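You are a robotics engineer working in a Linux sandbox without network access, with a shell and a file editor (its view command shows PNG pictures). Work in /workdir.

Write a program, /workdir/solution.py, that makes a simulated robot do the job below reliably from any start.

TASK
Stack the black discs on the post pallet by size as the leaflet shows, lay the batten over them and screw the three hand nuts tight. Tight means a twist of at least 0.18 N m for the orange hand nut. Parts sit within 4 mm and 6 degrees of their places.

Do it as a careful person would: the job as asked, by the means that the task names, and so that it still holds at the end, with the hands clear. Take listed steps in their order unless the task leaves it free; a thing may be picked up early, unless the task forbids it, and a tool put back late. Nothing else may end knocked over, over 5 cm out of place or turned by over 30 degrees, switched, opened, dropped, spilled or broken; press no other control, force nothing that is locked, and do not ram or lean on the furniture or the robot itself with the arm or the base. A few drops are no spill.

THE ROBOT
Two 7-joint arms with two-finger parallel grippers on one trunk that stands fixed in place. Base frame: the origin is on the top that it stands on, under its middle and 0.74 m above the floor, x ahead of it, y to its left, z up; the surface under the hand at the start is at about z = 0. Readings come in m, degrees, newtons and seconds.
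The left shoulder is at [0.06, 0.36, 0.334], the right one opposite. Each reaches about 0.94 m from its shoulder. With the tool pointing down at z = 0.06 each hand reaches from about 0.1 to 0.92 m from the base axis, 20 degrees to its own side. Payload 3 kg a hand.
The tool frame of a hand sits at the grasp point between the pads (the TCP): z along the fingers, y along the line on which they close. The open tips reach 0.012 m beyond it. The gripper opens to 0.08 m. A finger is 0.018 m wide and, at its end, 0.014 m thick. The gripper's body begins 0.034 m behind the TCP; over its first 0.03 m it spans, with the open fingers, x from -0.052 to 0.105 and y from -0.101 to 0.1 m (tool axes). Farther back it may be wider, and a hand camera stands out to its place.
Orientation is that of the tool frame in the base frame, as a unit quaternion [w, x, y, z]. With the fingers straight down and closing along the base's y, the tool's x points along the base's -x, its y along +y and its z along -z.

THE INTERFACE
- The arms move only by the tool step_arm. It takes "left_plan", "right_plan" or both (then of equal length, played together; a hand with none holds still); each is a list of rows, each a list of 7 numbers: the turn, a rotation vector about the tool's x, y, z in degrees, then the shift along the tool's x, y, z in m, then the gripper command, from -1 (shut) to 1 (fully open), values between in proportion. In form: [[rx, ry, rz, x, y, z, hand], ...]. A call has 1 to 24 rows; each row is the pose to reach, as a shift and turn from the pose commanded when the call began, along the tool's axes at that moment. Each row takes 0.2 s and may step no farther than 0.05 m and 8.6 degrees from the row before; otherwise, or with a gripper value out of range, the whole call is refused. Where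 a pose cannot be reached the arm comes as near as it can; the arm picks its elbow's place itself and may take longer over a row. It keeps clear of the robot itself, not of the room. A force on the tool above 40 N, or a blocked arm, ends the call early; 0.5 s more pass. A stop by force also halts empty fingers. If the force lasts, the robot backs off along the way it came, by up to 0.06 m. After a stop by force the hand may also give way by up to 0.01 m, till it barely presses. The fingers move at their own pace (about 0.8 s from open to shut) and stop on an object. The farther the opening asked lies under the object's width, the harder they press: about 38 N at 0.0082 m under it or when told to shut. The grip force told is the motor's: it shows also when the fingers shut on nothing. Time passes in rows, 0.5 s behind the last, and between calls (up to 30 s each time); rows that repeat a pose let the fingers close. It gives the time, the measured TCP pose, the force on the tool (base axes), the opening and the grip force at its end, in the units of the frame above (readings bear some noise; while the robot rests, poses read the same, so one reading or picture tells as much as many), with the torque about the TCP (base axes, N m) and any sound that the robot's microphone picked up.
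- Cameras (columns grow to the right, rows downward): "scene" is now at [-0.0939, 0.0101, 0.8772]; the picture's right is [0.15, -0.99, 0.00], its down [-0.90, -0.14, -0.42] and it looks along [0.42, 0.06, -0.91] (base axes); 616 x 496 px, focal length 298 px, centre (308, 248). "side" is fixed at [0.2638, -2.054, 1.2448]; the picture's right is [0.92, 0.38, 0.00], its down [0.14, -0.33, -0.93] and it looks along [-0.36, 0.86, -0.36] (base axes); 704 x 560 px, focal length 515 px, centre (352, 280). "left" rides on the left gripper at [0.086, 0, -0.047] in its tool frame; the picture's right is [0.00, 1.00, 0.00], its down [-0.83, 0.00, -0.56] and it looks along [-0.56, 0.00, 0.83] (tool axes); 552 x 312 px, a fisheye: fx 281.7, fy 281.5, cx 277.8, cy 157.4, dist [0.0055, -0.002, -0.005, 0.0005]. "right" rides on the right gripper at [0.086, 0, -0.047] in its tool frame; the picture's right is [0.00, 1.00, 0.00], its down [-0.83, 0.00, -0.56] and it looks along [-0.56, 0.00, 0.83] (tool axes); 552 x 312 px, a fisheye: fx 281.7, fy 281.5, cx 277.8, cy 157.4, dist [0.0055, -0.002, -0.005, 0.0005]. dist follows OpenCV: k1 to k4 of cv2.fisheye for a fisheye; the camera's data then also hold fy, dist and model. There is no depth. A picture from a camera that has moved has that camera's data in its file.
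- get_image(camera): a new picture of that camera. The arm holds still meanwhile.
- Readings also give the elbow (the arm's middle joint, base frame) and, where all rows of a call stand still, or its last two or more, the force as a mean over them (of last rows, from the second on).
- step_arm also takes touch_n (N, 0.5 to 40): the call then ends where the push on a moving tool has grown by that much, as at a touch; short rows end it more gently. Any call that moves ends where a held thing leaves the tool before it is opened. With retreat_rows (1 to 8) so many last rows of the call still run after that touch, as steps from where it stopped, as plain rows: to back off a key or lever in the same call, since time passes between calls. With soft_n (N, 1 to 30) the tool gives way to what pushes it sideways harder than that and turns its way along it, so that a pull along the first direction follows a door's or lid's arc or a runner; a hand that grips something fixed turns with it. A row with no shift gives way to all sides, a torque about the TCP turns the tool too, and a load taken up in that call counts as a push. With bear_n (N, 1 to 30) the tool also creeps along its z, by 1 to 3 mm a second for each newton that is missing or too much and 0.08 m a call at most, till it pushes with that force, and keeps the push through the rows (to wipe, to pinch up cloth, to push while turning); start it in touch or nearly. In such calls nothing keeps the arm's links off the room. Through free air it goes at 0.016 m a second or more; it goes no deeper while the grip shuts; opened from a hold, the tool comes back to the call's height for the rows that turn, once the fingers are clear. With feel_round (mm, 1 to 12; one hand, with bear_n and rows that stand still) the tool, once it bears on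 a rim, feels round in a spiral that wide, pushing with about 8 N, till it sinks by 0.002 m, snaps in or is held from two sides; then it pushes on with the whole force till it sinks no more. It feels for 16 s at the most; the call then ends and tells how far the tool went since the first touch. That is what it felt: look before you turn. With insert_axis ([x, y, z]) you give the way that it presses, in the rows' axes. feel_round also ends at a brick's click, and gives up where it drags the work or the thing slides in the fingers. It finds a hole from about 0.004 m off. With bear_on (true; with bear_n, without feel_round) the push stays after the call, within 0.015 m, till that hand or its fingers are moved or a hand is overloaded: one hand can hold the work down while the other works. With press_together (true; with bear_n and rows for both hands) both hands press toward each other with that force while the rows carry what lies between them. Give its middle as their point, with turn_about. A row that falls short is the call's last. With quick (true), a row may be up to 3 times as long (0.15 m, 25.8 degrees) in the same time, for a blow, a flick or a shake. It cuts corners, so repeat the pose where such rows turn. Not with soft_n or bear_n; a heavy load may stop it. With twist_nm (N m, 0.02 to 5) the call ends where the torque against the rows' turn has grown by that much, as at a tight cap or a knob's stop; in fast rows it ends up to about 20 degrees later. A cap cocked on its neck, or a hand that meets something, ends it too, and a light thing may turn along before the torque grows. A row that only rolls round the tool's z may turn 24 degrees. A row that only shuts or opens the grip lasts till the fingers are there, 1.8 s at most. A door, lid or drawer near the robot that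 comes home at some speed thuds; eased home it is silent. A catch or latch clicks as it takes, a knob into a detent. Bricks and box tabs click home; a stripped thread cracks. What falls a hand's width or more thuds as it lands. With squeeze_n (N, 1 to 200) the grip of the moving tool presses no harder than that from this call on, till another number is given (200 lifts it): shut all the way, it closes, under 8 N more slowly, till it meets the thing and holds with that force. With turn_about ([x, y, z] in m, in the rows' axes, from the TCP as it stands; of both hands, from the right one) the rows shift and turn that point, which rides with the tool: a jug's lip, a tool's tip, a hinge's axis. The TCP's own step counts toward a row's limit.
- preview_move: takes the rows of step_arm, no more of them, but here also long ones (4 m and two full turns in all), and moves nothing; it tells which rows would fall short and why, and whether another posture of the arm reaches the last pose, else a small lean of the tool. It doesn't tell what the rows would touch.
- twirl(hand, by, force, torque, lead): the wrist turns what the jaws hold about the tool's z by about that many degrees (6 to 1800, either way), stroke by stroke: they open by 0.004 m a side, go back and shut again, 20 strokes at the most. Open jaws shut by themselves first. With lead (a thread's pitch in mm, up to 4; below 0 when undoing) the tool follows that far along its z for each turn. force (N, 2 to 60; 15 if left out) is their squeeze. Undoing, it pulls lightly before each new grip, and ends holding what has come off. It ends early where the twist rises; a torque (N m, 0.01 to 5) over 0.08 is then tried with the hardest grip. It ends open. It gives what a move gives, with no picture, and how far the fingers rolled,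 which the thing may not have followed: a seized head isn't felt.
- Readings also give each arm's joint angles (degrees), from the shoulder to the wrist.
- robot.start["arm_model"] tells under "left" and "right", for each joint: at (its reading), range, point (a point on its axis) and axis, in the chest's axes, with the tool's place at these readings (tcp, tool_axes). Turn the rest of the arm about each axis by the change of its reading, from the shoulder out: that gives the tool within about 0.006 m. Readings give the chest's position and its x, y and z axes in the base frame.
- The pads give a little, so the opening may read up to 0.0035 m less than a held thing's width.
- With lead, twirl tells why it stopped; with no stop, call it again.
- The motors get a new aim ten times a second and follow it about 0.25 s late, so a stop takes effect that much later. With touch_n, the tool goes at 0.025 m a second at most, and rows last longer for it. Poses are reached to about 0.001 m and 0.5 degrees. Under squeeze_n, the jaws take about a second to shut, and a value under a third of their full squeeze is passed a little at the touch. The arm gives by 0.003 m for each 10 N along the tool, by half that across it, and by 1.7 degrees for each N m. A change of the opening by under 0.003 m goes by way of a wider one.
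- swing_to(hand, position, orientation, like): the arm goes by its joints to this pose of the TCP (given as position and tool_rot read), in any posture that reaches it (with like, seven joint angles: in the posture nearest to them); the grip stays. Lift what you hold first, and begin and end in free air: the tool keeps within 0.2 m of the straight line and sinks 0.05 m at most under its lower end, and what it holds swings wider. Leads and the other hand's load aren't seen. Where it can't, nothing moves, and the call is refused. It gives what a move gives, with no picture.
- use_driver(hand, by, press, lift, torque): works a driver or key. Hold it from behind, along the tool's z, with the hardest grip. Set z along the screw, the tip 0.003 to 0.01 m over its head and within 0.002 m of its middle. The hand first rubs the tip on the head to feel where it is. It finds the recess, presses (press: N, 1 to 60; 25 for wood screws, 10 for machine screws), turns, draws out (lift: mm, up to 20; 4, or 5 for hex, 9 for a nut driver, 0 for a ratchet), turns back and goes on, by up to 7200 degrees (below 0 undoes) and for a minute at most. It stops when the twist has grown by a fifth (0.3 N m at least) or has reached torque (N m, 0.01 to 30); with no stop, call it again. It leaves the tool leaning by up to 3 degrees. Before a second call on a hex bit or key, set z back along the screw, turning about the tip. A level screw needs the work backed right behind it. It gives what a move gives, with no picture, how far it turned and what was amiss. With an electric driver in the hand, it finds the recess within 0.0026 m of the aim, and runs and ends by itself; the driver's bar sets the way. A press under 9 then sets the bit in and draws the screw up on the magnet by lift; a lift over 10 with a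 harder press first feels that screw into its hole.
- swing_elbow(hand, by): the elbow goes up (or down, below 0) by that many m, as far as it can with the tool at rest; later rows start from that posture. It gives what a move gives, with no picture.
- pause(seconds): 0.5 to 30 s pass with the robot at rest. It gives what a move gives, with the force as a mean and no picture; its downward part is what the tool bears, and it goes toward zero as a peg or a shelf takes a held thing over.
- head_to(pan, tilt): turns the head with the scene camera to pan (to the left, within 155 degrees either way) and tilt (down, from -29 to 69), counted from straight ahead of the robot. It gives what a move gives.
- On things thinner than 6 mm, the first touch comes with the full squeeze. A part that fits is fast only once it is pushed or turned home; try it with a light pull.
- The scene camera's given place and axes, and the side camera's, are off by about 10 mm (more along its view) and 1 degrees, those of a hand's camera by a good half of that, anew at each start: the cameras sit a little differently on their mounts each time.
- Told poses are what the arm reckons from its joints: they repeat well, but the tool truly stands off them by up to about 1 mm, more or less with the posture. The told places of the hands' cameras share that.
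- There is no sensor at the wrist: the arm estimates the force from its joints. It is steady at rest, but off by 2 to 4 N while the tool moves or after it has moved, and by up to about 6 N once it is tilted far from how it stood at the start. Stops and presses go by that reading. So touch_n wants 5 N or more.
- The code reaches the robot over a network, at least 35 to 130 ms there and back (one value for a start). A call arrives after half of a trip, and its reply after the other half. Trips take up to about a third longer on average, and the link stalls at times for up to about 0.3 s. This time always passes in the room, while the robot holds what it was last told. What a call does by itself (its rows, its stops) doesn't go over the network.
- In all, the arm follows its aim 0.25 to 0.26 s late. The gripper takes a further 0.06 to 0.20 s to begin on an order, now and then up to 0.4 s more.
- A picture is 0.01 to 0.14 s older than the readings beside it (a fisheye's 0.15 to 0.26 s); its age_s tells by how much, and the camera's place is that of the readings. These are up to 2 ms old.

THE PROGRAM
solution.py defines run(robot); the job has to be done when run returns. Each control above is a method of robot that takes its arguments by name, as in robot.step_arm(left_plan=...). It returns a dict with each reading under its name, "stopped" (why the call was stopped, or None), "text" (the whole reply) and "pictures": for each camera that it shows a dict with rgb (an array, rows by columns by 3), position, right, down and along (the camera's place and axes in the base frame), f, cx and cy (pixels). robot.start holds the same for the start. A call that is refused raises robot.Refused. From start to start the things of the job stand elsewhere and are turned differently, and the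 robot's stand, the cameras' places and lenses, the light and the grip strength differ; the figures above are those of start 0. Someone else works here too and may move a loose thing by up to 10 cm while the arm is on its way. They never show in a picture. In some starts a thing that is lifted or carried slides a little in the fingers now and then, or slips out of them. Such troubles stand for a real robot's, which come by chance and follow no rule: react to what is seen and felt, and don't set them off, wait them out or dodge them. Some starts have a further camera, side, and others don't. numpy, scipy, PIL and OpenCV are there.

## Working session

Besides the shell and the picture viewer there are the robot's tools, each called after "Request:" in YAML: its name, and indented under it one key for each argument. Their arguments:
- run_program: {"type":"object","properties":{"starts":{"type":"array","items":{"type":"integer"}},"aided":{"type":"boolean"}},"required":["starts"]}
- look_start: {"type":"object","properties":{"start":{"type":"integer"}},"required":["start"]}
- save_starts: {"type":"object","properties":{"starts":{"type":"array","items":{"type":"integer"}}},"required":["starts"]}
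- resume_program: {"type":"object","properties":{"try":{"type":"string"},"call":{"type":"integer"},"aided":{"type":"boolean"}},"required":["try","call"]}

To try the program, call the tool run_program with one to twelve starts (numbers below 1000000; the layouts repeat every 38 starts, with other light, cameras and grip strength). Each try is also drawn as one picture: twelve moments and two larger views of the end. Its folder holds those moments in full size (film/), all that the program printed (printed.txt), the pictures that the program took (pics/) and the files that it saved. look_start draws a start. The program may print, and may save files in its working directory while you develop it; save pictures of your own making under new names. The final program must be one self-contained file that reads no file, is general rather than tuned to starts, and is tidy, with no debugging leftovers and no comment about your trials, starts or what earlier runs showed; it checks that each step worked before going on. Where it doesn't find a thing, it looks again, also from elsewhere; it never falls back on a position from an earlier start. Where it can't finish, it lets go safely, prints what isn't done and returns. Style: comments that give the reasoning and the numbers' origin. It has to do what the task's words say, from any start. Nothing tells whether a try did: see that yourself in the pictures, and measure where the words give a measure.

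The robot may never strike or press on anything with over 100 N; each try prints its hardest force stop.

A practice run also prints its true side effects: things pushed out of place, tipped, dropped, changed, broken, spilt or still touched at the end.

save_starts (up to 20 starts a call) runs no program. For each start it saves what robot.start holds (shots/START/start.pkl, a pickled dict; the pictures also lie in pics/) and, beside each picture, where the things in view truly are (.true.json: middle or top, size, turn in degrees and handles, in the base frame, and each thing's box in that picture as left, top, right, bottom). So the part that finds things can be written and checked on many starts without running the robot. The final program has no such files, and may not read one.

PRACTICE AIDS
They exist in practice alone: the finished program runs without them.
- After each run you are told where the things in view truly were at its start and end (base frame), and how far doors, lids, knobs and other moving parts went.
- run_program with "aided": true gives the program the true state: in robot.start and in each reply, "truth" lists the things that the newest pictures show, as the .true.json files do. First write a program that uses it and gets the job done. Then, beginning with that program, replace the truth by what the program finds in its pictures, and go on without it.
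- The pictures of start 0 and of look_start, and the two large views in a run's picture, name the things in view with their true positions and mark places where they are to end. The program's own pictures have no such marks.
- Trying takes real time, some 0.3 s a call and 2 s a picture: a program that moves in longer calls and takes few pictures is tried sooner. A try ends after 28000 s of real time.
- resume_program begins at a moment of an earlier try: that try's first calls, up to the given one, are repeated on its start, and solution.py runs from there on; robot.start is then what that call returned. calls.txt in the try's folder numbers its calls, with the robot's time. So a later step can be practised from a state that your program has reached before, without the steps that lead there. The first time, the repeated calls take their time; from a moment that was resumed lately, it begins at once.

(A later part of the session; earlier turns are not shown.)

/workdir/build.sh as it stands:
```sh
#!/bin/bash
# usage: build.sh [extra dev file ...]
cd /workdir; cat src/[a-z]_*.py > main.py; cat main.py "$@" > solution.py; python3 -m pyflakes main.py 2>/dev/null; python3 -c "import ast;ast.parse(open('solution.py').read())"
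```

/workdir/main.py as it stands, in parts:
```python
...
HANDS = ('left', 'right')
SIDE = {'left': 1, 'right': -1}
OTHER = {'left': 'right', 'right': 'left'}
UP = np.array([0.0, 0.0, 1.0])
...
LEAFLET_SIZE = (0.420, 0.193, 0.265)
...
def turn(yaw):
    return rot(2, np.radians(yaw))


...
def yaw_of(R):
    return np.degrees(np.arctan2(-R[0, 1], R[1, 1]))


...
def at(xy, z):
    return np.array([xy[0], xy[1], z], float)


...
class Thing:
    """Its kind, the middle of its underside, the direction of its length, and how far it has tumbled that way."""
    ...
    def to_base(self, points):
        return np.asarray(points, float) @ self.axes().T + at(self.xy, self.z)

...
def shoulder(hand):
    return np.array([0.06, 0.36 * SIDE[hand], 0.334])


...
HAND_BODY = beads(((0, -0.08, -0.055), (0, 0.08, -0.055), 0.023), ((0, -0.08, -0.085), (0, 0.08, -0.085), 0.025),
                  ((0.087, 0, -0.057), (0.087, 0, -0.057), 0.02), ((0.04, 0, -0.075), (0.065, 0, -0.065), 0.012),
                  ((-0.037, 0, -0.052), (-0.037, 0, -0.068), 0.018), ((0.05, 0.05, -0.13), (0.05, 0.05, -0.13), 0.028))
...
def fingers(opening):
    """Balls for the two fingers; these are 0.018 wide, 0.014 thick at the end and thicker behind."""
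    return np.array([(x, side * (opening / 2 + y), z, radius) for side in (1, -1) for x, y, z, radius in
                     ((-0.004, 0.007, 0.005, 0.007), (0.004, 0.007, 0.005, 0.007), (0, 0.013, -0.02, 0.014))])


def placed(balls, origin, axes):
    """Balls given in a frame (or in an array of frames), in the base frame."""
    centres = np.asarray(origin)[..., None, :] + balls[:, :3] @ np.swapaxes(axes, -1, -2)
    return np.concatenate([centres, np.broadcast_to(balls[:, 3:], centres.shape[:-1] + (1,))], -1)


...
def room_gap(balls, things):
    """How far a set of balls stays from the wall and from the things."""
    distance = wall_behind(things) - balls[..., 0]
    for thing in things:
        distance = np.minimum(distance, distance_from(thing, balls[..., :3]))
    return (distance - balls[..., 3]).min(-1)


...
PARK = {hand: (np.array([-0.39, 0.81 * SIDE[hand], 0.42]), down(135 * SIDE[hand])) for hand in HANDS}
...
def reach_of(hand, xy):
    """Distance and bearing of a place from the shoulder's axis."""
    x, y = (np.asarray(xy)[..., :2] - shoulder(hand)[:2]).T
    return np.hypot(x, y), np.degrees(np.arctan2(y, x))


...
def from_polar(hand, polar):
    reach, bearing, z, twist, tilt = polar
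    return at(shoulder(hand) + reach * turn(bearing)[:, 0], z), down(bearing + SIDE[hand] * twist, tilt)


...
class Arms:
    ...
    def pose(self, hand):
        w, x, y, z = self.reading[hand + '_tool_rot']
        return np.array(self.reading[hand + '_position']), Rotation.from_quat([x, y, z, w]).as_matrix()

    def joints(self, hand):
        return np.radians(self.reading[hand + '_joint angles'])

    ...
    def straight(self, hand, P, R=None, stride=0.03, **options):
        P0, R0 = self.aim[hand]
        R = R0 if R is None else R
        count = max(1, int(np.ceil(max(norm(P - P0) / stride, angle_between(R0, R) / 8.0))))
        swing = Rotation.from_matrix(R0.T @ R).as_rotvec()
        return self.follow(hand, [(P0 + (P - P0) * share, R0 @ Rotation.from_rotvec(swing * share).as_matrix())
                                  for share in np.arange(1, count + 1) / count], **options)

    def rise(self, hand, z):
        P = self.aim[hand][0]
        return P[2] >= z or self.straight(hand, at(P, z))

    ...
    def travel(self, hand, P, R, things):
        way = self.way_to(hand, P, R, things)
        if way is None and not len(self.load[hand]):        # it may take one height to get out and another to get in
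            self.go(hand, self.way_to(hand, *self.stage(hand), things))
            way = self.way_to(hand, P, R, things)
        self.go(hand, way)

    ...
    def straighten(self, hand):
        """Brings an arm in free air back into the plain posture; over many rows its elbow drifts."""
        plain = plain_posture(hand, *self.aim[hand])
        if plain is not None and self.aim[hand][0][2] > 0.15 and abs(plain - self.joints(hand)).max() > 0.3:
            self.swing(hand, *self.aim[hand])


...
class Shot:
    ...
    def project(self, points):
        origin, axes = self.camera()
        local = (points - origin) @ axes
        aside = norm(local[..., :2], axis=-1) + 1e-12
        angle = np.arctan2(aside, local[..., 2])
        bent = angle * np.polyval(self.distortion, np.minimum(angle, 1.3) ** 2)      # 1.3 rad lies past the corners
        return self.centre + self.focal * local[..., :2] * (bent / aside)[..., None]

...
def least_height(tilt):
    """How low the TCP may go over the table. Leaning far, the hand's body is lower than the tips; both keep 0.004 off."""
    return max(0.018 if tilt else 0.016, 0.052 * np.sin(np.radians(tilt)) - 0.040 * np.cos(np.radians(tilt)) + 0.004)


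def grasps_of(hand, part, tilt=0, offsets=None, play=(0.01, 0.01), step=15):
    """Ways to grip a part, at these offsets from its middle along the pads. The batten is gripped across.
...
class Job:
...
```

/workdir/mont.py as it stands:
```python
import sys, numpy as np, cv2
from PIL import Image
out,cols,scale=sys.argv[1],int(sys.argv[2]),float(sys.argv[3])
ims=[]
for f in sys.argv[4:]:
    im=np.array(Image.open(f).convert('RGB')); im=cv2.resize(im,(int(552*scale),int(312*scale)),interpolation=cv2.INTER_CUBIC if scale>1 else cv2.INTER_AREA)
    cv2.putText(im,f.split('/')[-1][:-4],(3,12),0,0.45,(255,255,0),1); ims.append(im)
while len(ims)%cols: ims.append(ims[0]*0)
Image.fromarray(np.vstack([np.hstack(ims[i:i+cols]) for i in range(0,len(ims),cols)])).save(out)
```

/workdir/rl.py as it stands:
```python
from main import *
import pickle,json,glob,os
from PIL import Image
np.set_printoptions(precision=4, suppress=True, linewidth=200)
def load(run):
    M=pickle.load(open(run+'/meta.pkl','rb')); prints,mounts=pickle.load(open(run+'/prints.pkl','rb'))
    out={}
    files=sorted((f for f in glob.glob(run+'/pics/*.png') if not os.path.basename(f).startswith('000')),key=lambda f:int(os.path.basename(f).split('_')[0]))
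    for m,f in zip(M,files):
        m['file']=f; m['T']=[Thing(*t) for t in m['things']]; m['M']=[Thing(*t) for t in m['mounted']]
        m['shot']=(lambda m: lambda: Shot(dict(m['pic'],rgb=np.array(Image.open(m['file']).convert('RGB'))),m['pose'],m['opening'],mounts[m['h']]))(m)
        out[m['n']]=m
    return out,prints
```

```bash
cd /workdir && sed -n '/\] 178 /,/\] 188 /p;/\] 23[2-9] /p' runs/032_start109/log.txt | cut -c1-300; grep -n "fingers met" -B5 runs/032_start109/log.txt | grep touch_n | cut -c1-200; python3 - <<'E'
from rl import *
M,_=load('runs/032_start109')
for n in M:
    if 175<n<345:
        t=[u for u in M[n]['truth'] if 'medium' in u['name'] and u['centre'][0]>0.45]
        if t and M[n]['pose'][0][2]<0.2: print(n,M[n]['file'],t[0]['centre'],t[0].get('tilt'))
E
```

```text
[3.2] 178 get_image r
   #   locate r 0.98 shift [0.1 0.2] 0.0 yaw -91.4
   #   shows medium disc 1 True 
   # pick right medium [ 0.5287 -0.2048] [  0.49  18.32   0.02 -11.68   0.  ] final 
[1.3] 179 298.0 step_arm r {'right_plan': 3} [ 0.3169 -0.0278  0.1899] F [-0.4, 0.2, -0.7] w 0.0695 [ 51  -8   1 152   0  36  53]  
[2.0] 180 300.3 swing_to r {} [ 0.4587 -0.228   0.1596] F [-1.2, -0.1, 0.5] w 0.0695 [ 28  -3 -10 152  -1  31 -11]  
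[1.9] 181 302.3 step_arm r {'right_plan': 7} [ 0.529  -0.2052  0.0594] F [-1.0, -1.1, -0.4] w 0.0695 [ 26  22  -7 138   7  20 -17]  
[0.9] 182 303.4 pause r {'seconds': 0.5} [ 0.5287 -0.2053  0.0587] F [-1.0, -0.9, 0.2] w 0.0695 [ 26  22  -6 138   7  20 -17]  
[1.9] 183 get_image r
[0.8] 184 304.2 step_arm r {'right_plan': 1} [ 0.5275 -0.2057  0.0356] F [-1.1, -0.1, -0.2] w 0.0695 [ 25  26  -5 137   8  17 -18]  
[1.4] 185 305.8 step_arm r {'right_plan': 5, 'touch_n': 7} [ 0.5274 -0.206   0.0169] F [0.2, 0.8, 1.2] w 0.0695 [ 24  29  -5 136   9  15 -18]  
[2.7] 186 307.3 step_arm r {'right_plan': 1, 'squeeze_n': 200} [ 0.5274 -0.2061  0.0169] F [0.6, 0.8, 1.3] w 0.0479 [ 24  29  -5 136   9  15 -18]  
[1.5] 187 308.3 step_arm r {'right_plan': 2} [ 0.5269 -0.2059  0.0592] F [-0.5, 0.2, 0.5] w 0.0376 [ 26  22  -6 138   7  20 -17]  
   #   seen medium d[-1.2 -0.6] sw-0.6 like1.00 view1.00 w 0.0376 F 0.0
   # PRINT put on medium disc 2: it slipped from the fingers
[1.0] 188 309.4 step_arm r {'right_plan': 1} [ 0.5269 -0.2059  0.0592] F [-0.7, 0.6, 0.5] w 0.0498 [ 26  22  -6 138   7  20 -17]  
[1.7] 232 381.9 step_arm r {'right_plan': 4} [ 0.5293 -0.2073  0.0593] F [-0.7, 0.0, 2.0] w 0.0699 [ 16  22   2 138  -2  21 -11]  
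[1.0] 233 383.0 pause r {'seconds': 0.5} [ 0.5293 -0.2075  0.0595] F [-0.7, -0.1, 1.7] w 0.0699 [ 16  22   2 138  -2  21 -11]  
[1.6] 234 get_image r
[0.8] 235 383.9 step_arm r {'right_plan': 1} [ 0.5292 -0.2072  0.0349] F [-1.2, 0.5, 1.0] w 0.0699 [ 16  26   2 137  -2  18 -11]  
[1.3] 236 385.4 step_arm r {'right_plan': 5, 'touch_n': 7} [ 0.5289 -0.2074  0.0172] F [-0.3, 0.1, 0.0] w 0.0699 [ 16  28   1 136  -2  16 -11]  
[2.2] 237 387.1 step_arm r {'right_plan': 1, 'squeeze_n': 200} [ 0.5289 -0.2073  0.0172] F [-0.1, 0.2, -0.2] w 0.0479 [ 16  28   1 136  -2  16 -11]  
[2.0] 238 388.1 step_arm r {'right_plan': 2} [ 0.5283 -0.2077  0.0593] F [0.3, 1.0, 0.6] w 0.038 [ 16  22   2 138  -2  21 -11]  
[1.1] 239 389.2 step_arm r {'right_plan': 1} [ 0.5288 -0.2077  0.0593] F [-0.3, 0.8, 0.0] w 0.0498 [ 16  22   2 138  -2  21 -11]  
390-[2.7] 340 559.7 step_arm l {'left_plan': 5, 'touch_n': 7} [ 0.4743 -0.1359  0.0248] F [-1.5, -0.8, -0.9] w 0.0703 [ 49  44   1 103  -1  34  66] stopped in row 5 (left hand): the force on the tool 
446-[2.1] 389 638.2 step_arm l {'left_plan': 5, 'touch_n': 7} [ 0.4752 -0.1363  0.0259] F [-0.6, -0.7, 0.7] w 0.0703 [ 49  44   1 103  -2  34  66] stopped in row 5 (left hand): the force on the tool c
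502-[1.6] 438 718.6 step_arm l {'left_plan': 5, 'touch_n': 7} [ 0.4756 -0.1357  0.0262] F [-0.4, -0.2, -0.6] w 0.0703 [ 51  44  -1 103   1  34  65] stopped in row 5 (left hand): the force on the tool 
559-[1.5] 488 799.6 step_arm l {'left_plan': 5, 'touch_n': 7} [ 0.4752 -0.1359  0.0246] F [-0.7, -0.8, 0.8] w 0.0703 [ 49  44   1 103  -2  34  66] stopped in row 5 (left hand): the force on the tool c
178 runs/032_start109/pics/211_right.png [0.528, -0.205, 0.008] 0
183 runs/032_start109/pics/216_right.png [0.528, -0.205, 0.008] 0
194 runs/032_start109/pics/228_right.png [0.53, -0.208, 0.008] 0
234 runs/032_start109/pics/272_right.png [0.53, -0.208, 0.008] 0
245 runs/032_start109/pics/283_right.png [0.53, -0.207, 0.008] 0
285 runs/032_start109/pics/326_right.png [0.475, -0.136, 0.008] 0
296 runs/032_start109/pics/338_left.png [0.475, -0.136, 0.008] 0
338 runs/032_start109/pics/383_left.png [0.475, -0.136, 0.008] 0
```

```bash
cd /workdir && grep -v locate runs/032_start111/out.txt | grep -A200 "pick.*nut" | grep -B2 "PRINT" | cut -c1-170; grep -h "short by" runs/032_start*/log.txt | sed 's/.*(row [0-9]*: //; s/; short.*//' | sort | uniq -c; for s in 100 101 102 103 104 105 106 107 108 109 110 111; do echo $s $(grep -c "short by" runs/032_start$s/log.txt) $(grep -c REFUSED runs/032_start$s/log.txt); done
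```

```text
514 795 pick right nut [0.1724 0.2526] [  0.62  79.6    0.02 -25.4    0.  ] final 
525 795   seen nut d[-1.9  0.2] sw0.5 like0.87 view0.88 w 0.0518 F 0.1
525 795 PRINT put on the nut on the small post: the right hand did not get through (None)
--
558 872 pick right nut [0.1736 0.2521] [  0.62  79.48   0.02 -25.52   0.  ] final 
570 896   seen nut d[-1.7 -1. ] sw0.1 like0.86 view1.00 w 0.0518 F 0.1
570 896 PRINT put on the nut on the small post: the fingers met something on their way down
--
602 948 pick right nut [0.1731 0.2523] [  0.62  79.54   0.02 -25.46   0.  ] final 
611 948   seen nut d[ 0.9 -1.8] sw0.5 like1.00 view1.00 w 0.0518 F 0.1
611 948 PRINT put on the nut on the small post: the right hand did not get through (None)
--
652 1046 pick right nut [0.1719 0.2521] [  0.62  79.64   0.02 -25.36   0.  ] final 
658 1054   seen nut d[ 0.4 -1.2] sw0.2 like0.85 view1.00 w 0.0518 F 0.0
658 1054 PRINT put on the nut on the small post: the fingers met something on their way down
661 1054 PRINT put on the nut on the small post: the right hand did not get through (None)
--
845 1482   nut small post yaw 36.2 nut d[-1.7  0.3] sw0.6 like0.76 view0.86 z 0.1060
855 1499   nut small post yaw 32.9 nut d[-1.7 -0.1] sw0.4 like0.80 view0.85 z 0.1060
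860 1499 PRINT Done.
     40 the arm would meet the robot's body
100 0 0
101 0 0
102 0 0
103 7 0
104 0 0
105 0 0
106 27 0
107 0 0
108 0 0
109 0 0
110 0 0
111 6 0
```

```bash
cd /workdir && head -3 runs/032_start109/out.txt | cut -c1-200; python3 mont.py /tmp/m.png 2 1.3 runs/032_start109/pics/216_right.png runs/032_start109/pics/272_right.png runs/032_start109/pics/326_right.png runs/032_start109/pics/383_left.png; python3 - <<'E'
from rl import *
M,_=load('runs/032_start109')
for n in (183,338):
    print([(u['name'],u['centre'],u.get('turn')) for u in M[n]['truth']])
print(M[338]['T'][:2])
for n in M:
    for u in M[n]['truth']:
        if 'leaflet' in u['name'] and n<40: print(n,u)
E
```

```text
75 134 missing [0, 0, 0, 0, 0] []
75 134 pallet [0.3671 0.0355] -91.3 leaflet [0.595 0.107]
75 134 pick left large [0.408  0.2699] [  0.36 -14.51   0.02  44.51   0.  ] final 
[('post pallet', [0.367, 0.035, 0.062], None), ('large black disc', [0.37, 0.13, 0.084], None), ('large black disc', [0.37, 0.131, 0.064], None), ('large black disc', [0.37, 0.13, 0.044], None), ('medium black disc', [0.152, -0.268, 0.008], None), ('medium black disc', [0.367, 0.036, 0.042], None), ('medium black disc', [0.528, -0.205, 0.008], None), ('medium black disc', [0.281, 0.454, 0.008], None), ('small black disc', [0.258, 0.384, 0.006], None), ('small black disc', [0.233, -0.263, 0.006], None), ('small black disc', [0.426, -0.263, 0.006], None), ('small black disc', [0.506, 0.415, 0.006], None), ('small black disc', [0.25, -0.409, 0.006], None), ('clamp batten', [0.201, 0.063, 0.006], None), ('orange hand nut', [0.143, -0.107, 0.008], None), ('orange hand nut', [0.247, -0.173, 0.008], None)]
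[('post pallet', [0.367, 0.035, 0.062], None), ('large black disc', [0.37, 0.13, 0.084], None), ('large black disc', [0.37, 0.131, 0.064], None), ('large black disc', [0.37, 0.13, 0.044], None), ('medium black disc', [0.152, -0.268, 0.008], None), ('medium black disc', [0.367, 0.036, 0.042], None), ('medium black disc', [0.475, -0.136, 0.008], None), ('medium black disc', [0.281, 0.454, 0.008], None), ('small black disc', [0.258, 0.384, 0.006], None), ('small black disc', [0.233, -0.263, 0.006], None), ('small black disc', [0.426, -0.263, 0.006], None), ('small black disc', [0.506, 0.415, 0.006], None), ('small black disc', [0.25, -0.409, 0.006], None), ('clamp batten', [0.201, 0.063, 0.006], None), ('orange hand nut', [0.143, -0.107, 0.008], None), ('orange hand nut', [0.247, -0.173, 0.008], None)]
[Thing(kind='pallet', xy=array([0.3671, 0.0356]), yaw=np.float64(-91.22708770218483), z=0.0, lean=0.0), Thing(kind='leaflet', xy=array([0.595, 0.107]), yaw=np.float64(-97.5), z=0.0, lean=0.0)]
```

View /tmp/m.png

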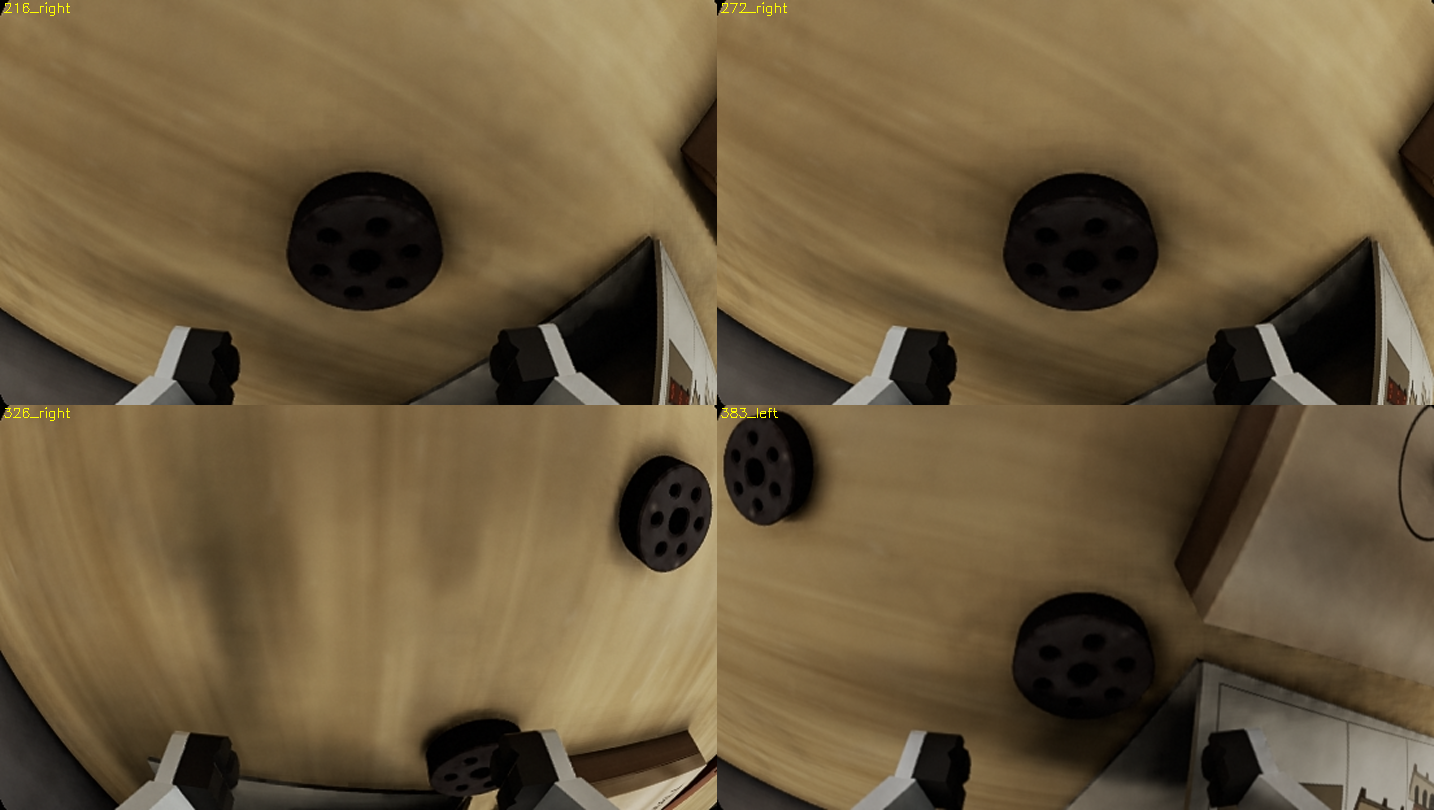

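```bash
cd /workdir && cat > t43.py <<'E'
from rl import *
import sys
W=pickle.load(open('world.pkl','rb'))
def corners(t): return t.to_base([[x*LEAFLET_SIZE[0]/2,-LEAFLET_SIZE[1]/2,0] for x in (-1,1)])[:,:2]
for run in sorted(glob.glob('runs/032_*')+glob.glob('runs/029_*')+glob.glob('runs/031_*')):
    n=int(run.split('start')[1]); M,_=load(run); m=M[max(M)]; L=m['T'][1]
    tr=[u for k in M for u in M[k]['truth'] if 'leaflet' in u['name']]
    if not tr: print(run,'no truth',L.xy,L.yaw,W[n%38][1]); continue
    u=tr[0]; yaw=[v for k,v in u.items() if 'turn' in k or 'yaw' in k][0]
    T=Thing('leaflet',np.array(u['centre'][:2]),yaw)
    print(run,((L.xy-T.xy)*1000).round(),round(L.yaw-T.yaw,1),((corners(L)-corners(T))*1000).round().tolist())
print(u)
E
python3 t43.py
```

```text
runs/029_start12 [3. 3.] -1.0 [[7.0, 5.0], [-1.0, 5.0]]
runs/029_start38 no truth [0.675 0.095] -90.0 ('leaflet', array([0.68 , 0.095]), np.float64(-90.0))
runs/029_start47 [ 2. -2.] -0.5 [[4.0, -1.0], [0.0, -1.0]]
runs/029_start5 [9. 2.] 1.0 [[5.0, 0.0], [13.0, 0.0]]
runs/029_start54 [3. 0.] 0.0 [[3.0, 0.0], [3.0, 0.0]]
runs/029_start58 no truth [0.645 0.044] -87.5 ('leaflet', array([0.647, 0.047]), np.float64(-87.5))
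runs/029_start64 [ 1. -3.] -0.5 [[3.0, -2.0], [-1.0, -2.0]]
runs/029_start67 [ 1. -1.] -0.5 [[3.0, -0.0], [-1.0, -0.0]]
runs/029_start71 no truth [0.592 0.103] -97.5 ('leaflet', array([0.595, 0.106]), np.float64(-97.5))
runs/029_start74 no truth [0.658 0.208] -90.0 ('leaflet', array([0.655, 0.209]), np.float64(-89.0))
runs/031_start11 no truth [ 0.658 -0.006] -91.5 ('leaflet', array([ 0.658, -0.006]), np.float64(-91.5))
runs/031_start12 [3. 3.] -1.0 [[7.0, 5.0], [-1.0, 5.0]]
runs/031_start13 [2. 0.] -0.5 [[4.0, 1.0], [0.0, 1.0]]
runs/031_start17 no truth [0.603 0.053] -92.5 ('leaflet', array([0.603, 0.053]), np.float64(-92.5))
runs/031_start2 [5. 0.] 0.0 [[5.0, 0.0], [5.0, 0.0]]
runs/031_start3 [ 2. -1.] 0.0 [[2.0, -1.0], [2.0, -1.0]]
runs/031_start58 no truth [0.645 0.051] -87.5 ('leaflet', array([0.647, 0.047]), np.float64(-87.5))
runs/031_start6 no truth [0.663 0.086] -89.0 ('leaflet', array([0.661, 0.086]), np.float64(-89.0))
runs/031_start7 no truth [0.661 0.044] -86.0 ('leaflet', array([0.658, 0.045]), np.float64(-86.5))
runs/031_start8 [4. 0.] 0.5 [[2.0, -1.0], [6.0, -1.0]]
runs/032_start100 no truth [0.617 0.164] -91.5 ('leaflet', array([0.613, 0.164]), np.float64(-91.5))
runs/032_start101 no truth [0.661 0.233] -88.5 ('leaflet', array([0.663, 0.236]), np.float64(-88.5))
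runs/032_start102 [ 1. -3.] -0.5 [[3.0, -2.0], [-1.0, -2.0]]
runs/032_start103 no truth [0.67  0.111] -90.0 ('leaflet', array([0.67 , 0.111]), np.float64(-90.0))
runs/032_start104 no truth [0.672 0.219] -91.0 ('leaflet', array([0.675, 0.222]), np.float64(-91.0))
runs/032_start105 [ 3. -1.] -0.5 [[5.0, -0.0], [1.0, -0.0]]
runs/032_start106 [ 2. -2.] 0.5 [[0.0, -3.0], [4.0, -3.0]]
runs/032_start107 no truth [0.653 0.219] -89.0 ('leaflet', array([0.653, 0.217]), np.float64(-89.5))
runs/032_start108 no truth [ 0.647 -0.105] -90.0 ('leaflet', array([ 0.645, -0.105]), np.float64(-90.0))
runs/032_start109 no truth [0.595 0.107] -97.5 ('leaflet', array([0.595, 0.106]), np.float64(-97.5))
runs/032_start110 no truth [0.625 0.136] -91.0 ('leaflet', array([0.628, 0.14 ]), np.float64(-91.0))
runs/032_start111 [1. 0.] 0.0 [[1.0, 0.0], [1.0, 0.0]]
{'name': 'leaflet', 'centre': [0.663, 0.058, 0.133], 'size': [0.42, 0.193, 0.265], 'yaw': -87.0, 'tilt': 0, 'foot_top_z': [0.0, 0.265]}
```

```bash
cd /workdir && python3 - <<'E'
from rl import *
M,_=load('runs/032_start109')
m=M[338]; sh=m['shot'](); L=m['T'][1]
print(m['pose'][0])
def unproj(sh,px,z=0):
    r=least_squares(lambda v: sh.project(at(v,z))-px,sh.pose[0][:2]); return r.x
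print('seen corner',unproj(sh,np.array([(1200-717)/1.3,(660-405)/1.3])),'model',L.to_base([[0.21,-0.0965,0]]))
sh=M[183]['shot'](); print('seen corner',unproj(sh,np.array([(652)/1.3,(237)/1.3])))
import glob,json
S=set()
for f in glob.glob('shots/*/pics/*.true.json'):
    d=json.load(open(f)); d=d if isinstance(d,list) else d.get('things',d)
    for u in d:
        if 'leaflet' in u['name']: S.add((int(f.split('/')[1]),tuple(u['size'])))
print(sorted(S))
j=grasps_of('left',Thing('medium',np.array([0.4753,-0.135])))[1]
print(yaw_of(j.R),room_gap(placed(fingers(0.07),j.P,j.R),[L]),room_gap(placed(HAND_BODY,j.P,j.R),[L]))
E
```

```text
[ 0.4746 -0.1352  0.0592]
seen corner [ 0.47   -0.0872] model [[ 0.4719 -0.0886  0.    ]]
seen corner [ 0.4678 -0.0877]
[(2, (0.42, 0.193, 0.265)), (3, (0.42, 0.193, 0.265)), (5, (0.42, 0.193, 0.265)), (12, (0.42, 0.193, 0.265)), (16, (0.42, 0.193, 0.265)), (20, (0.42, 0.193, 0.265)), (22, (0.42, 0.193, 0.265)), (24, (0.42, 0.193, 0.265)), (25, (0.42, 0.193, 0.265)), (26, (0.42, 0.193, 0.265)), (32, (0.42, 0.193, 0.265)), (36, (0.42, 0.193, 0.265))]
14.999999999999998 0.0016463279725492516 0.009090449382954155
```

```bash
cd /workdir && sed -n '/\] 639 /,/\] 653 /p' runs/032_start106/log.txt | cut -c1-250; sed -n '/\] 547 /,/\] 560 /p' runs/032_start106/log.txt | cut -c1-250;  sed -n '/\] 655 /,/\] 670 /p' runs/032_start111/log.txt | cut -c1-250
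```

```text
[1.8] 639 1074.9 step_arm l {'left_plan': 9} [0.1411 0.2132 0.0602] F [0.1, -1.4, -0.9] w 0.051 [ 48   6   2 167  18  51   3]  
[0.6] 640 1076.1 pause r {'seconds': 0.5} [-0.3898 -0.8095  0.4197] F [-1.0, 1.0, -1.2] w 0.0475 [-132   14   -4   88    1   79   -1]  
[1.8] 641 get_image l
[0.7] 642 1077.3 step_arm l {'left_plan': 2} [0.1197 0.2256 0.0359] F [0.0, -0.7, -1.4] w 0.051 [ 49  11   4 170  22  44   1]  
[1.6] 643 1079.3 step_arm l {'left_plan': 7, 'touch_n': 7} [0.1079 0.2326 0.0229] F [0.6, -0.1, -0.4] w 0.051 [ 49  14   6 170  25  40  -1]  
   # left hand out of reach, approached as far as the arm can: row 7 (row 7: the arm would meet the robot's body; short by 0.006 m and 0.0 degrees) | left joints allow a turn about the tool's z of: [0.0, -10.0] [0.08, 0.01, 0.14]
[0.7] 644 1080.5 pause r {'seconds': 0.5} [-0.3898 -0.8095  0.4197] F [-0.5, 0.5, -0.6] w 0.0475 [-132   14   -4   88    1   79   -1]  
   #   seen nut d[-0.4  0.9] sw0.5 like0.90 view1.00 w 0.051 F 0.1
   # PRINT put on the nut on the small post: the fingers met something on their way down
[0.6] 645 1081.3 step_arm l {'left_plan': 2} [0.108  0.2326 0.0229] F [0.7, -0.4, -0.4] w 0.051 [ 49  14   6 170  25  40  -1]  
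   # left hand out of reach, approached as far as the arm can: row 1 (row 1: the arm would meet the robot's body; short by 0.02 m and 0.0 degrees) | left joints allow a turn about the tool's z of: [0.0, -10.0] [0.15, 0.03, 0.18]
[0.7] 646 1082.5 pause r {'seconds': 0.5} [-0.3898 -0.8095  0.4198] F [-0.2, 0.0, -0.4] w 0.0475 [-132   14   -4   88    1   79   -1]  
[1.3] 647 1084.6 step_arm l {'left_plan': 20} [0.108  0.2326 0.0229] F [0.7, -0.4, -0.3] w 0.051 [ 49  14   6 170  25  40  -1]  
   # left hand out of reach, approached as far as the arm can: row 1 (row 1: the arm would meet the robot's body; short by 0.019 m and 0.0 degrees) | left joints allow a turn about the tool's z of: [0.0, -10.0] [0.12, -0.01, 0.07]
[0.9] 648 1085.8 pause r {'seconds': 0.5} [-0.3898 -0.8095  0.4198] F [0.2, 0.2, -0.1] w 0.0475 [-132   14   -4   88    1   79   -1]  
   # PRINT put on the nut on the small post: the left hand did not get through (None)
[0.8] 649 1086.6 step_arm l {'left_plan': 2} [0.108  0.2326 0.0229] F [0.7, -0.9, -0.4] w 0.051 [ 49  14   6 170  25  40  -1]  
   # left hand out of reach, approached as far as the arm can: row 1 (row 1: the arm would meet the robot's body; short by 0.02 m and 0.0 degrees) | left joints allow a turn about the tool's z of: [0.0, -10.0] [0.2, 0.08, 0.0]
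[0.8] 650 1087.7 pause r {'seconds': 0.5} [-0.3898 -0.8095  0.4198] F [-0.3, 0.2, -0.2] w 0.0475 [-132   14   -4   88    1   79   -1]  
[1.1] 651 1089.7 step_arm l {'left_plan': 20} [0.108  0.2326 0.0229] F [0.8, -0.3, -0.4] w 0.051 [ 49  14   6 170  25  40  -1]  
   # left hand out of reach, approached as far as the arm can: row 1 (row 1: the arm would meet the robot's body; short by 0.019 m and 0.0 degrees) | left joints allow a turn about the tool's z of: [0.0, -10.0] [0.17, 0.03, -0.01]
[0.6] 652 1090.8 pause r {'seconds': 0.5} [-0.3898 -0.8095  0.4198] F [-0.3, 0.0, 0.0] w 0.0475 [-132   14   -4   88    1   79   -1]  
   # PRINT put on the nut on the small post: the left hand did not get through (None)
[0.5] 653 1091.6 step_arm l {'left_plan': 2} [0.108  0.2326 0.0229] F [0.7, -0.9, -0.1] w 0.051 [ 49  14   6 170  25  40  -1]  
[1.0] 547 910.1 step_arm l {'left_plan': 2} [0.1194 0.2267 0.0365] F [0.7, -1.7, -1.0] w 0.051 [ 40  11  11 170  19  44   3]  
[1.8] 548 912.0 step_arm l {'left_plan': 7, 'touch_n': 7} [0.1096 0.2328 0.024 ] F [0.3, -1.0, -1.8] w 0.051 [ 40  14  12 171  21  40   2]  
   # left hand out of reach, approached as far as the arm can: row 6 (row 6: the arm would meet the robot's body; short by 0.005 m and 0.0 degrees) | left joints allow a turn about the tool's z of: [0.0, -10.0] [0.12, 0.04, 0.02]
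[0.8] 549 913.1 pause r {'seconds': 0.5} [-0.3899 -0.8105  0.4199] F [-0.4, -1.3, -1.3] w 0.0475 [-131   14   -5   87    1   79   -1]  
   #   seen nut d[0.2 0.1] sw0.5 like0.93 view1.00 w 0.051 F 0.0
   # PRINT put on the nut on the small post: the fingers met something on their way down
[1.5] 550 914.0 step_arm l {'left_plan': 2} [0.1092 0.233  0.0289] F [0.3, -1.7, -2.4] w 0.051 [ 40  12  12 171  21  41   2]  
   # left hand out of reach, approached as far as the arm can: row 1 (row 1: the arm would meet the robot's body; short by 0.014 m and 0.0 degrees) | left joints allow a turn about the tool's z of: [0.0, 0.0] [0.18, 0.17, 0.04]
[1.1] 551 915.1 pause r {'seconds': 0.5} [-0.3899 -0.8105  0.4199] F [-0.6, -1.1, -0.7] w 0.0475 [-131   14   -5   87    1   79   -1]  
[3.0] 552 917.8 step_arm l {'left_plan': 9} [0.1738 0.0659 0.1597] F [0.4, -1.3, -2.2] w 0.051 [ 43   3  14 145  19  75  16]  
[2.1] 553 920.2 swing_to l {} [0.4833 0.3591 0.2475] F [0.9, -1.1, -1.5] w 0.051 [ 10   2 -15 128  11  79  16]  
[2.7] 554 924.1 swing_to l {} [0.2408 0.8632 0.3371] F [1.0, 0.0, -0.5] w 0.051 [-69   6  -2 108   3  80  10]  
[2.3] 555 927.4 swing_to l {} [-0.3894  0.8103  0.4206] F [0.8, 0.3, -0.6] w 0.051 [-131   14   -4   88    1   79   -1]  
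[1.6] 556 929.3 step_arm r {'right_plan': 6} [-0.2373 -0.657   0.4196] F [-0.5, 0.1, -0.6] w 0.0475 [-130  -25   -4  132   -2   74    1]  
[2.3] 557 931.9 swing_to r {} [ 0.2006 -0.7559  0.3405] F [-0.3, 0.2, -0.6] w 0.0475 [-72 -22   1 141   1  62 -42]  
[2.0] 558 934.6 swing_to r {} [ 0.476  -0.4212  0.2632] F [-0.1, -0.5, -1.4] w 0.0475 [ -7 -17  -1 148  -1  49 -81]  
[1.7] 559 937.1 swing_to r {} [ 0.3218 -0.0321  0.19  ] F [-0.4, 1.6, -1.7] w 0.0475 [  51   -8    1  152    0   36 -120]  
[1.6] 560 938.9 step_arm r {'right_plan': 6} [0.4395 0.1143 0.1897] F [-1.3, 0.7, -1.8] w 0.0475 [  50   20    2  114    0   46 -119]  
[0.6] 655 1053.9 pause r {'seconds': 0.5} [0.173  0.2513 0.0614] F [0.3, -0.8, -0.4] w 0.0518 [ 61  38  19 110 -20  36 -12]  
[1.6] 656 get_image r
[1.6] 657 1056.8 step_arm r {'right_plan': 1} [0.1731 0.2512 0.0444] F [1.4, -0.1, 0.6] w 0.0518 [ 16  92  82 104 -94  82  16]  
   # right hand out of reach, approached as far as the arm can: row 1 (row 1: the arm would meet the robot's body; short by 0.008 m and 0.0 degrees) | right joints allow a turn about the tool's z of: [0.0, 0.0] [0.21, -0.08, 0.27]
[0.5] 658 1057.9 pause r {'seconds': 0.5} [0.1729 0.2511 0.0445] F [0.7, -0.3, 0.4] w 0.0518 [ 16  92  82 104 -94  82  16]  
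   #   seen nut d[ 0.4 -1.2] sw0.2 like0.85 view1.00 w 0.0518 F 0.0
   # PRINT put on the nut on the small post: the fingers met something on their way down
[0.5] 659 1058.7 step_arm r {'right_plan': 1} [0.1717 0.2513 0.0613] F [1.7, -2.9, 2.1] w 0.0518 [ 16  88  81 104 -90  81  16]  
[1.1] 660 1060.3 step_arm r {'right_plan': 17} [0.172  0.2513 0.0839] F [3.0, -0.1, -0.1] w 0.0518 [ 16  85  82 105 -87  80  16]  
   # right hand out of reach, approached as far as the arm can: row 2 (row 2: the arm would meet the robot's body; short by 0.015 m and 0.0 degrees) | right joints allow a turn about the tool's z of: [0.0, 0.0] [0.08, 0.19, 0.13]
[0.6] 661 1061.4 pause r {'seconds': 0.5} [0.172  0.2513 0.0839] F [2.6, 0.1, -0.7] w 0.0518 [ 16  85  82 105 -87  80  16]  
   # PRINT put on the nut on the small post: the right hand did not get through (None)
[0.8] 662 1062.8 step_arm r {'right_plan': 4} [0.1722 0.2501 0.1901] F [2.4, -0.5, -2.4] w 0.0518 [ 15  76  89 105 -76  85  15]  
[2.9] 663 1067.1 swing_to r {} [0.1718 0.2511 0.1894] F [2.2, -2.5, -0.4] w 0.0518 [ 80  22   0 111   0  47 -26]  
[2.0] 664 1070.5 step_arm r {'right_plan': 6} [0.1353 0.0527 0.1902] F [1.7, -1.5, 0.1] w 0.0518 [ 78  -8   2 152   1  36 -26]  
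[2.0] 665 1073.4 swing_to r {} [ 0.478  -0.3231  0.2704] F [2.5, 0.0, -0.6] w 0.0518 [  5 -17   0 147   0  50 -16]  
[1.8] 666 1076.2 swing_to r {} [ 0.2277 -0.7452  0.3462] F [1.1, 1.0, -2.0] w 0.0518 [-66 -23   0 140   0  62  -8]  
[1.7] 667 1078.9 swing_to r {} [-0.237  -0.6565  0.4204] F [2.0, -2.3, -1.2] w 0.0518 [-131  -25   -4  132   -2   74    1]  
[1.2] 668 1080.7 step_arm r {'right_plan': 6} [-0.3904 -0.8098  0.4191] F [1.2, -1.2, -1.2] w 0.0518 [-128   14   -8   87    2   79   -1]  
[1.3] 669 1083.3 step_arm l {'left_plan': 6} [-0.2369  0.6575  0.4202] F [1.7, 1.1, 0.6] w 0.0429 [-131  -25   -3  131   -1   74    1]  
[1.5] 670 1085.8 swing_to l {} [0.1885 0.7605 0.345 ] F [-1.0, 0.8, 1.6] w 0.0429 [-73 -23   1 140   0  63  18]  
```

```bash
cd /workdir && grep -l preview_move *.py; grep -rl "preview" runs/*/*.txt | head; f=$(grep -l preview_move dev*.py t*.py 2>/dev/null | head -1); cat $f | head -50; ls runs/028_start16; head -c 1500 runs/028_start16/printed.txt
```

```text
dev_prev.py
runs/003_start0/calls.txt
runs/028_start16/calls.txt

def run(robot):
    R=Logged(robot); j=Job(R); a=j.arms; out=open('out.txt','w')
    for h in HANDS: a.rise(h,0.42)
    a.travel('right',*PARK['right'],[])
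    def prev(tag,h,poses):
        P0,R0=a.aim[h]
        rows=[[*Rotation.from_matrix(R0.T@Rr).as_rotvec(degrees=True),*(R0.T@(P-P0)),a.jaws[h]/0.04-1] for P,Rr in poses]
        r=robot.preview_move(**{h+'_plan':np.array(rows).tolist()})
        print('==',tag,{k:v for k,v in r.items() if k not in('text','pictures')},r['text'][:900],file=out,flush=True)
    h='left'; a.jaws[h]=0.06
    a.travel(h,*from_polar(h,(0.36,20,0.36,0,30)),[]); a.straighten(h,[])
    for tilt in (40,45,50,55,60):
        prev('col t%d'%tilt,h,[from_polar(h,(0.30,20,0.15,0,tilt)),from_polar(h,(0.25,20,0.02,0,tilt))]+[from_polar(h,(r,20,0.02,0,tilt)) for r in np.arange(0.17,0.065,-0.005)])
    for b in (-60,70):
        prev('col b%d t50'%b,h,[from_polar(h,(0.33,(b+20)/2,0.3,0,50)),from_polar(h,(0.30,b,0.15,0,50)),from_polar(h,(0.22,b,0.02,0,50))]+[from_polar(h,(r,b,0.02,0,50)) for r in np.arange(0.17,0.07,-0.005)])
    a.travel(h,np.array([0.3,0.03,0.36]),down(0,30),[]); a.straighten(h,[])
    for tilt in (0,30,45,50,55,60):
        prev('pole t%d'%tilt,h,[(np.array([0.28,0,0.15]),down(0,tilt)),(np.array([0.25,0,0.02]),down(0,tilt))]+[(np.array([x,0,0.02]),down(0,tilt)) for x in (np.arange(0.17,0.065,-0.005) if tilt>30 else np.arange(0.22,0.115,-0.005))])
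    a.travel(h,np.array([0.3,0.03,0.36]),down(180,0),[]); a.straighten(h,[])
    for tilt in (0,-15,-25):
        prev('pole rev t%d'%tilt,h,[(np.array([0.28,0,0.15]),down(180,tilt)),(np.array([0.25,0,0.02]),down(180,tilt))]+[(np.array([x,0,0.02]),down(180,tilt)) for x in np.arange(0.17,0.065,-0.005)])
calls.txt
film
film.png
log.txt
out.txt
pics
printed.txt
solution.py
```

```bash
cd /workdir && head -c 2600 runs/028_start16/out.txt; grep -c . runs/028_start16/out.txt; grep preview runs/028_start16/log.txt | head -3
```

```text
== col t40 {'stopped': None, 'left hand would fall short': "row 10, 11, 12, 13, 14, 15, 16, 17, 18, 19, 20, 21, 22, 23 (row 10: the arm would meet the robot's body; short by 0.006 m and 0.0 degrees; no clear posture reaches the last pose from here)", 'truth': [{'name': 'post pallet', 'centre': [0.396, 0.098, 0.062], 'size': [0.3, 0.14, 0.124], 'yaw': -91.0, 'tilt': 0, 'foot_top_z': [0.0, 0.124]}, {'name': 'large black disc', 'centre': [0.167, 0.46, 0.01], 'size': [0.06, 0.06, 0.02], 'yaw': 41.0, 'tilt': 0, 'foot_top_z': [0.0, 0.02]}, {'name': 'large black disc', 'centre': [0.379, -0.14, 0.01], 'size': [0.06, 0.06, 0.02], 'yaw': 96.0, 'tilt': 0, 'foot_top_z': [0.0, 0.02]}, {'name': 'large black disc', 'centre': [0.493, 0.307, 0.01], 'size': [0.06, 0.06, 0.02], 'yaw': 93.0, 'tilt': 0, 'foot_top_z': [0.0, 0.02]}, {'name': 'medium black disc', 'centre': [0.294, -0.158, 0.008], 'size': [0.05, 0.05, 0.015], 'yaw': -1.0, 'tilt': 0, 'foot_top_z': [0.0, 0.015]}, {'name': 'medium black disc', 'centre': [0.299, 0.311, 0.008], 'size': [0.05, 0.05, 0.015], 'yaw': -73.0, 'tilt': 0, 'foot_top_z': [0.0, 0.015]}, {'name': 'medium black disc', 'centre': [0.517, -0.258, 0.008], 'size': [0.05, 0.05, 0.015], 'yaw': -171.0, 'tilt': 0, 'foot_top_z': [0.0, 0.015]}, {'name':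 'medium black disc', 'centre': [0.292, 0.473, 0.008], 'size': [0.05, 0.05, 0.015], 'yaw': 85.0, 'tilt': 0, 'foot_top_z': [0.0, 0.015]}, {'name': 'small black disc', 'centre': [0.41, 0.303, 0.006], 'size': [0.04, 0.04, 0.012], 'yaw': -169.0, 'tilt': 0, 'foot_top_z': [0.0, 0.012]}, {'name': 'small black disc', 'centre': [0.351, -0.255, 0.006], 'size': [0.04, 0.04, 0.012], 'yaw': 43.0, 'tilt': 0, 'foot_top_z': [0.0, 0.012]}, {'name': 'small black disc', 'centre': [0.46, -0.126, 0.006], 'size': [0.04, 0.04, 0.012], 'yaw': -92.0, 'tilt': 0, 'foot_top_z': [0.0, 0.012]}, {'name': 'small black disc', 'centre': [0.399, 0.377, 0.006], 'size': [0.04, 0.04, 0.012], 'yaw': -125.0, 'tilt': 0, 'foot_top_z': [0.0, 0.012]}, {'name': 'small black disc', 'centre': [0.417, -0.357, 0.006], 'size': [0.04, 0.04, 0.012], 'yaw': 169.0, 'tilt': 0, 'foot_top_z': [0.0, 0.012]}, {'name': 'clamp batten', 'centre': [0.23, 0.115, 0.006], 'size': [0.25, 0.036, 0.012], 'yaw': -68.0, 'tilt': 0, 'foot_top_z': [0.0, 0.012]}]} left hand would fall short: row 10, 11, 12, 13, 14, 15, 16, 17, 18, 19, 20, 21, 22, 23 (row 10: the arm would meet the robot's body; short by 0.006 m and 0.0 degrees; no clear posture reaches the last pose from here)
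== col t45 {'stopped': None, 'left hand would fall short': "row 12, 13, 14, 15, 16, 17, 18, 19, 20, 21, 22,16
```

```bash
cd /workdir && cat > dev_prev2.py <<'E'

import pickle,time as _t
def run(robot):
    j=Job(robot); a=j.arms; out=[]; rng=np.random.default_rng(int(abs(robot.start['left_position'][1])*1e4))
    for h in HANDS:
        a.rise(h,0.42); P=a.aim[h][0]; a.straight(h,P-(max(P[0]-0.48,0),0,0))
    for h in HANDS: a.travel(h,*PARK[h],[])
    def prev(tag,h,lead,poses):
        P0,R0=a.aim[h]
        rows=[[*Rotation.from_matrix(R0.T@Rr).as_rotvec(degrees=True),*(R0.T@(P-P0)),a.jaws[h]/0.04-1] for P,Rr in lead+poses]
        t0=_t.time()
        try: r=robot.preview_move(**{h+'_plan':np.array(rows).tolist()})
        except robot.Refused as e: out.append(dict(tag=tag,err=str(e))); return
        out.append(dict(tag=tag,h=h,n=len(lead),poses=lead+poses,short=r.get(h+' hand would fall short'),text=r['text'],keys=list(r),dt=_t.time()-t0,q=a.joints(h),oq=a.joints(OTHER[h])))
        pickle.dump(out,open('prev.pkl','wb'))
    for h in rng.permutation(HANDS):
        h=str(h); s=SIDE[h]; a.jaws[h]=0.06; col=at(shoulder(OTHER[h]),0)
        for twist in rng.permutation([-160,-110,-60,-15,30,75])[:3]:
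            a.travel(h,*from_polar(h,(0.50,-55*s,0.36,twist,0)),[]); a.straighten(h)
            for _ in range(10):
                phi=rng.uniform(-5,85)*s; z=rng.choice([0.018,0.018,0.06,0.11,0.16,0.24]); tilt=rng.choice([0,0,15,-15,-25,30]); tw=twist+rng.uniform(-25,25)
                u=turn(phi)[:,0]; R=from_polar(h,(*reach_of(h,col+0.17*u),z,tw,tilt))[1]
                poses=[(col+r*u+z*UP,R) for r in np.arange(0.29,0.075,-0.01)]
                prev('other',h,[(poses[0][0]+(0.1,0,0.06),R)],poses)
        for bearing in rng.uniform(-100,100,3):
            a.travel(h,*from_polar(h,(0.34,bearing,0.36,0,30)),[]); a.straighten(h)
            for _ in range(12):
                tilt=rng.choice([15,30,40,45,50,55]); tw=rng.uniform(-70,70); z=least_height(tilt)+rng.choice([0,0,0.02,0.042]); b=bearing+rng.uniform(-15,15)
                r0={15:0.3,30:0.26}.get(tilt,0.22)
                prev('own',h,[from_polar(h,(0.315,b,0.16,tw,tilt)),from_polar(h,(0.315,b,0.06,tw,tilt))],[from_polar(h,(r,b,z,tw,tilt)) for r in r0-0.007*np.arange(21)])
        a.travel(h,*PARK[h],[])
E
./build.sh dev_prev2.py
```

```text
(no output)
```

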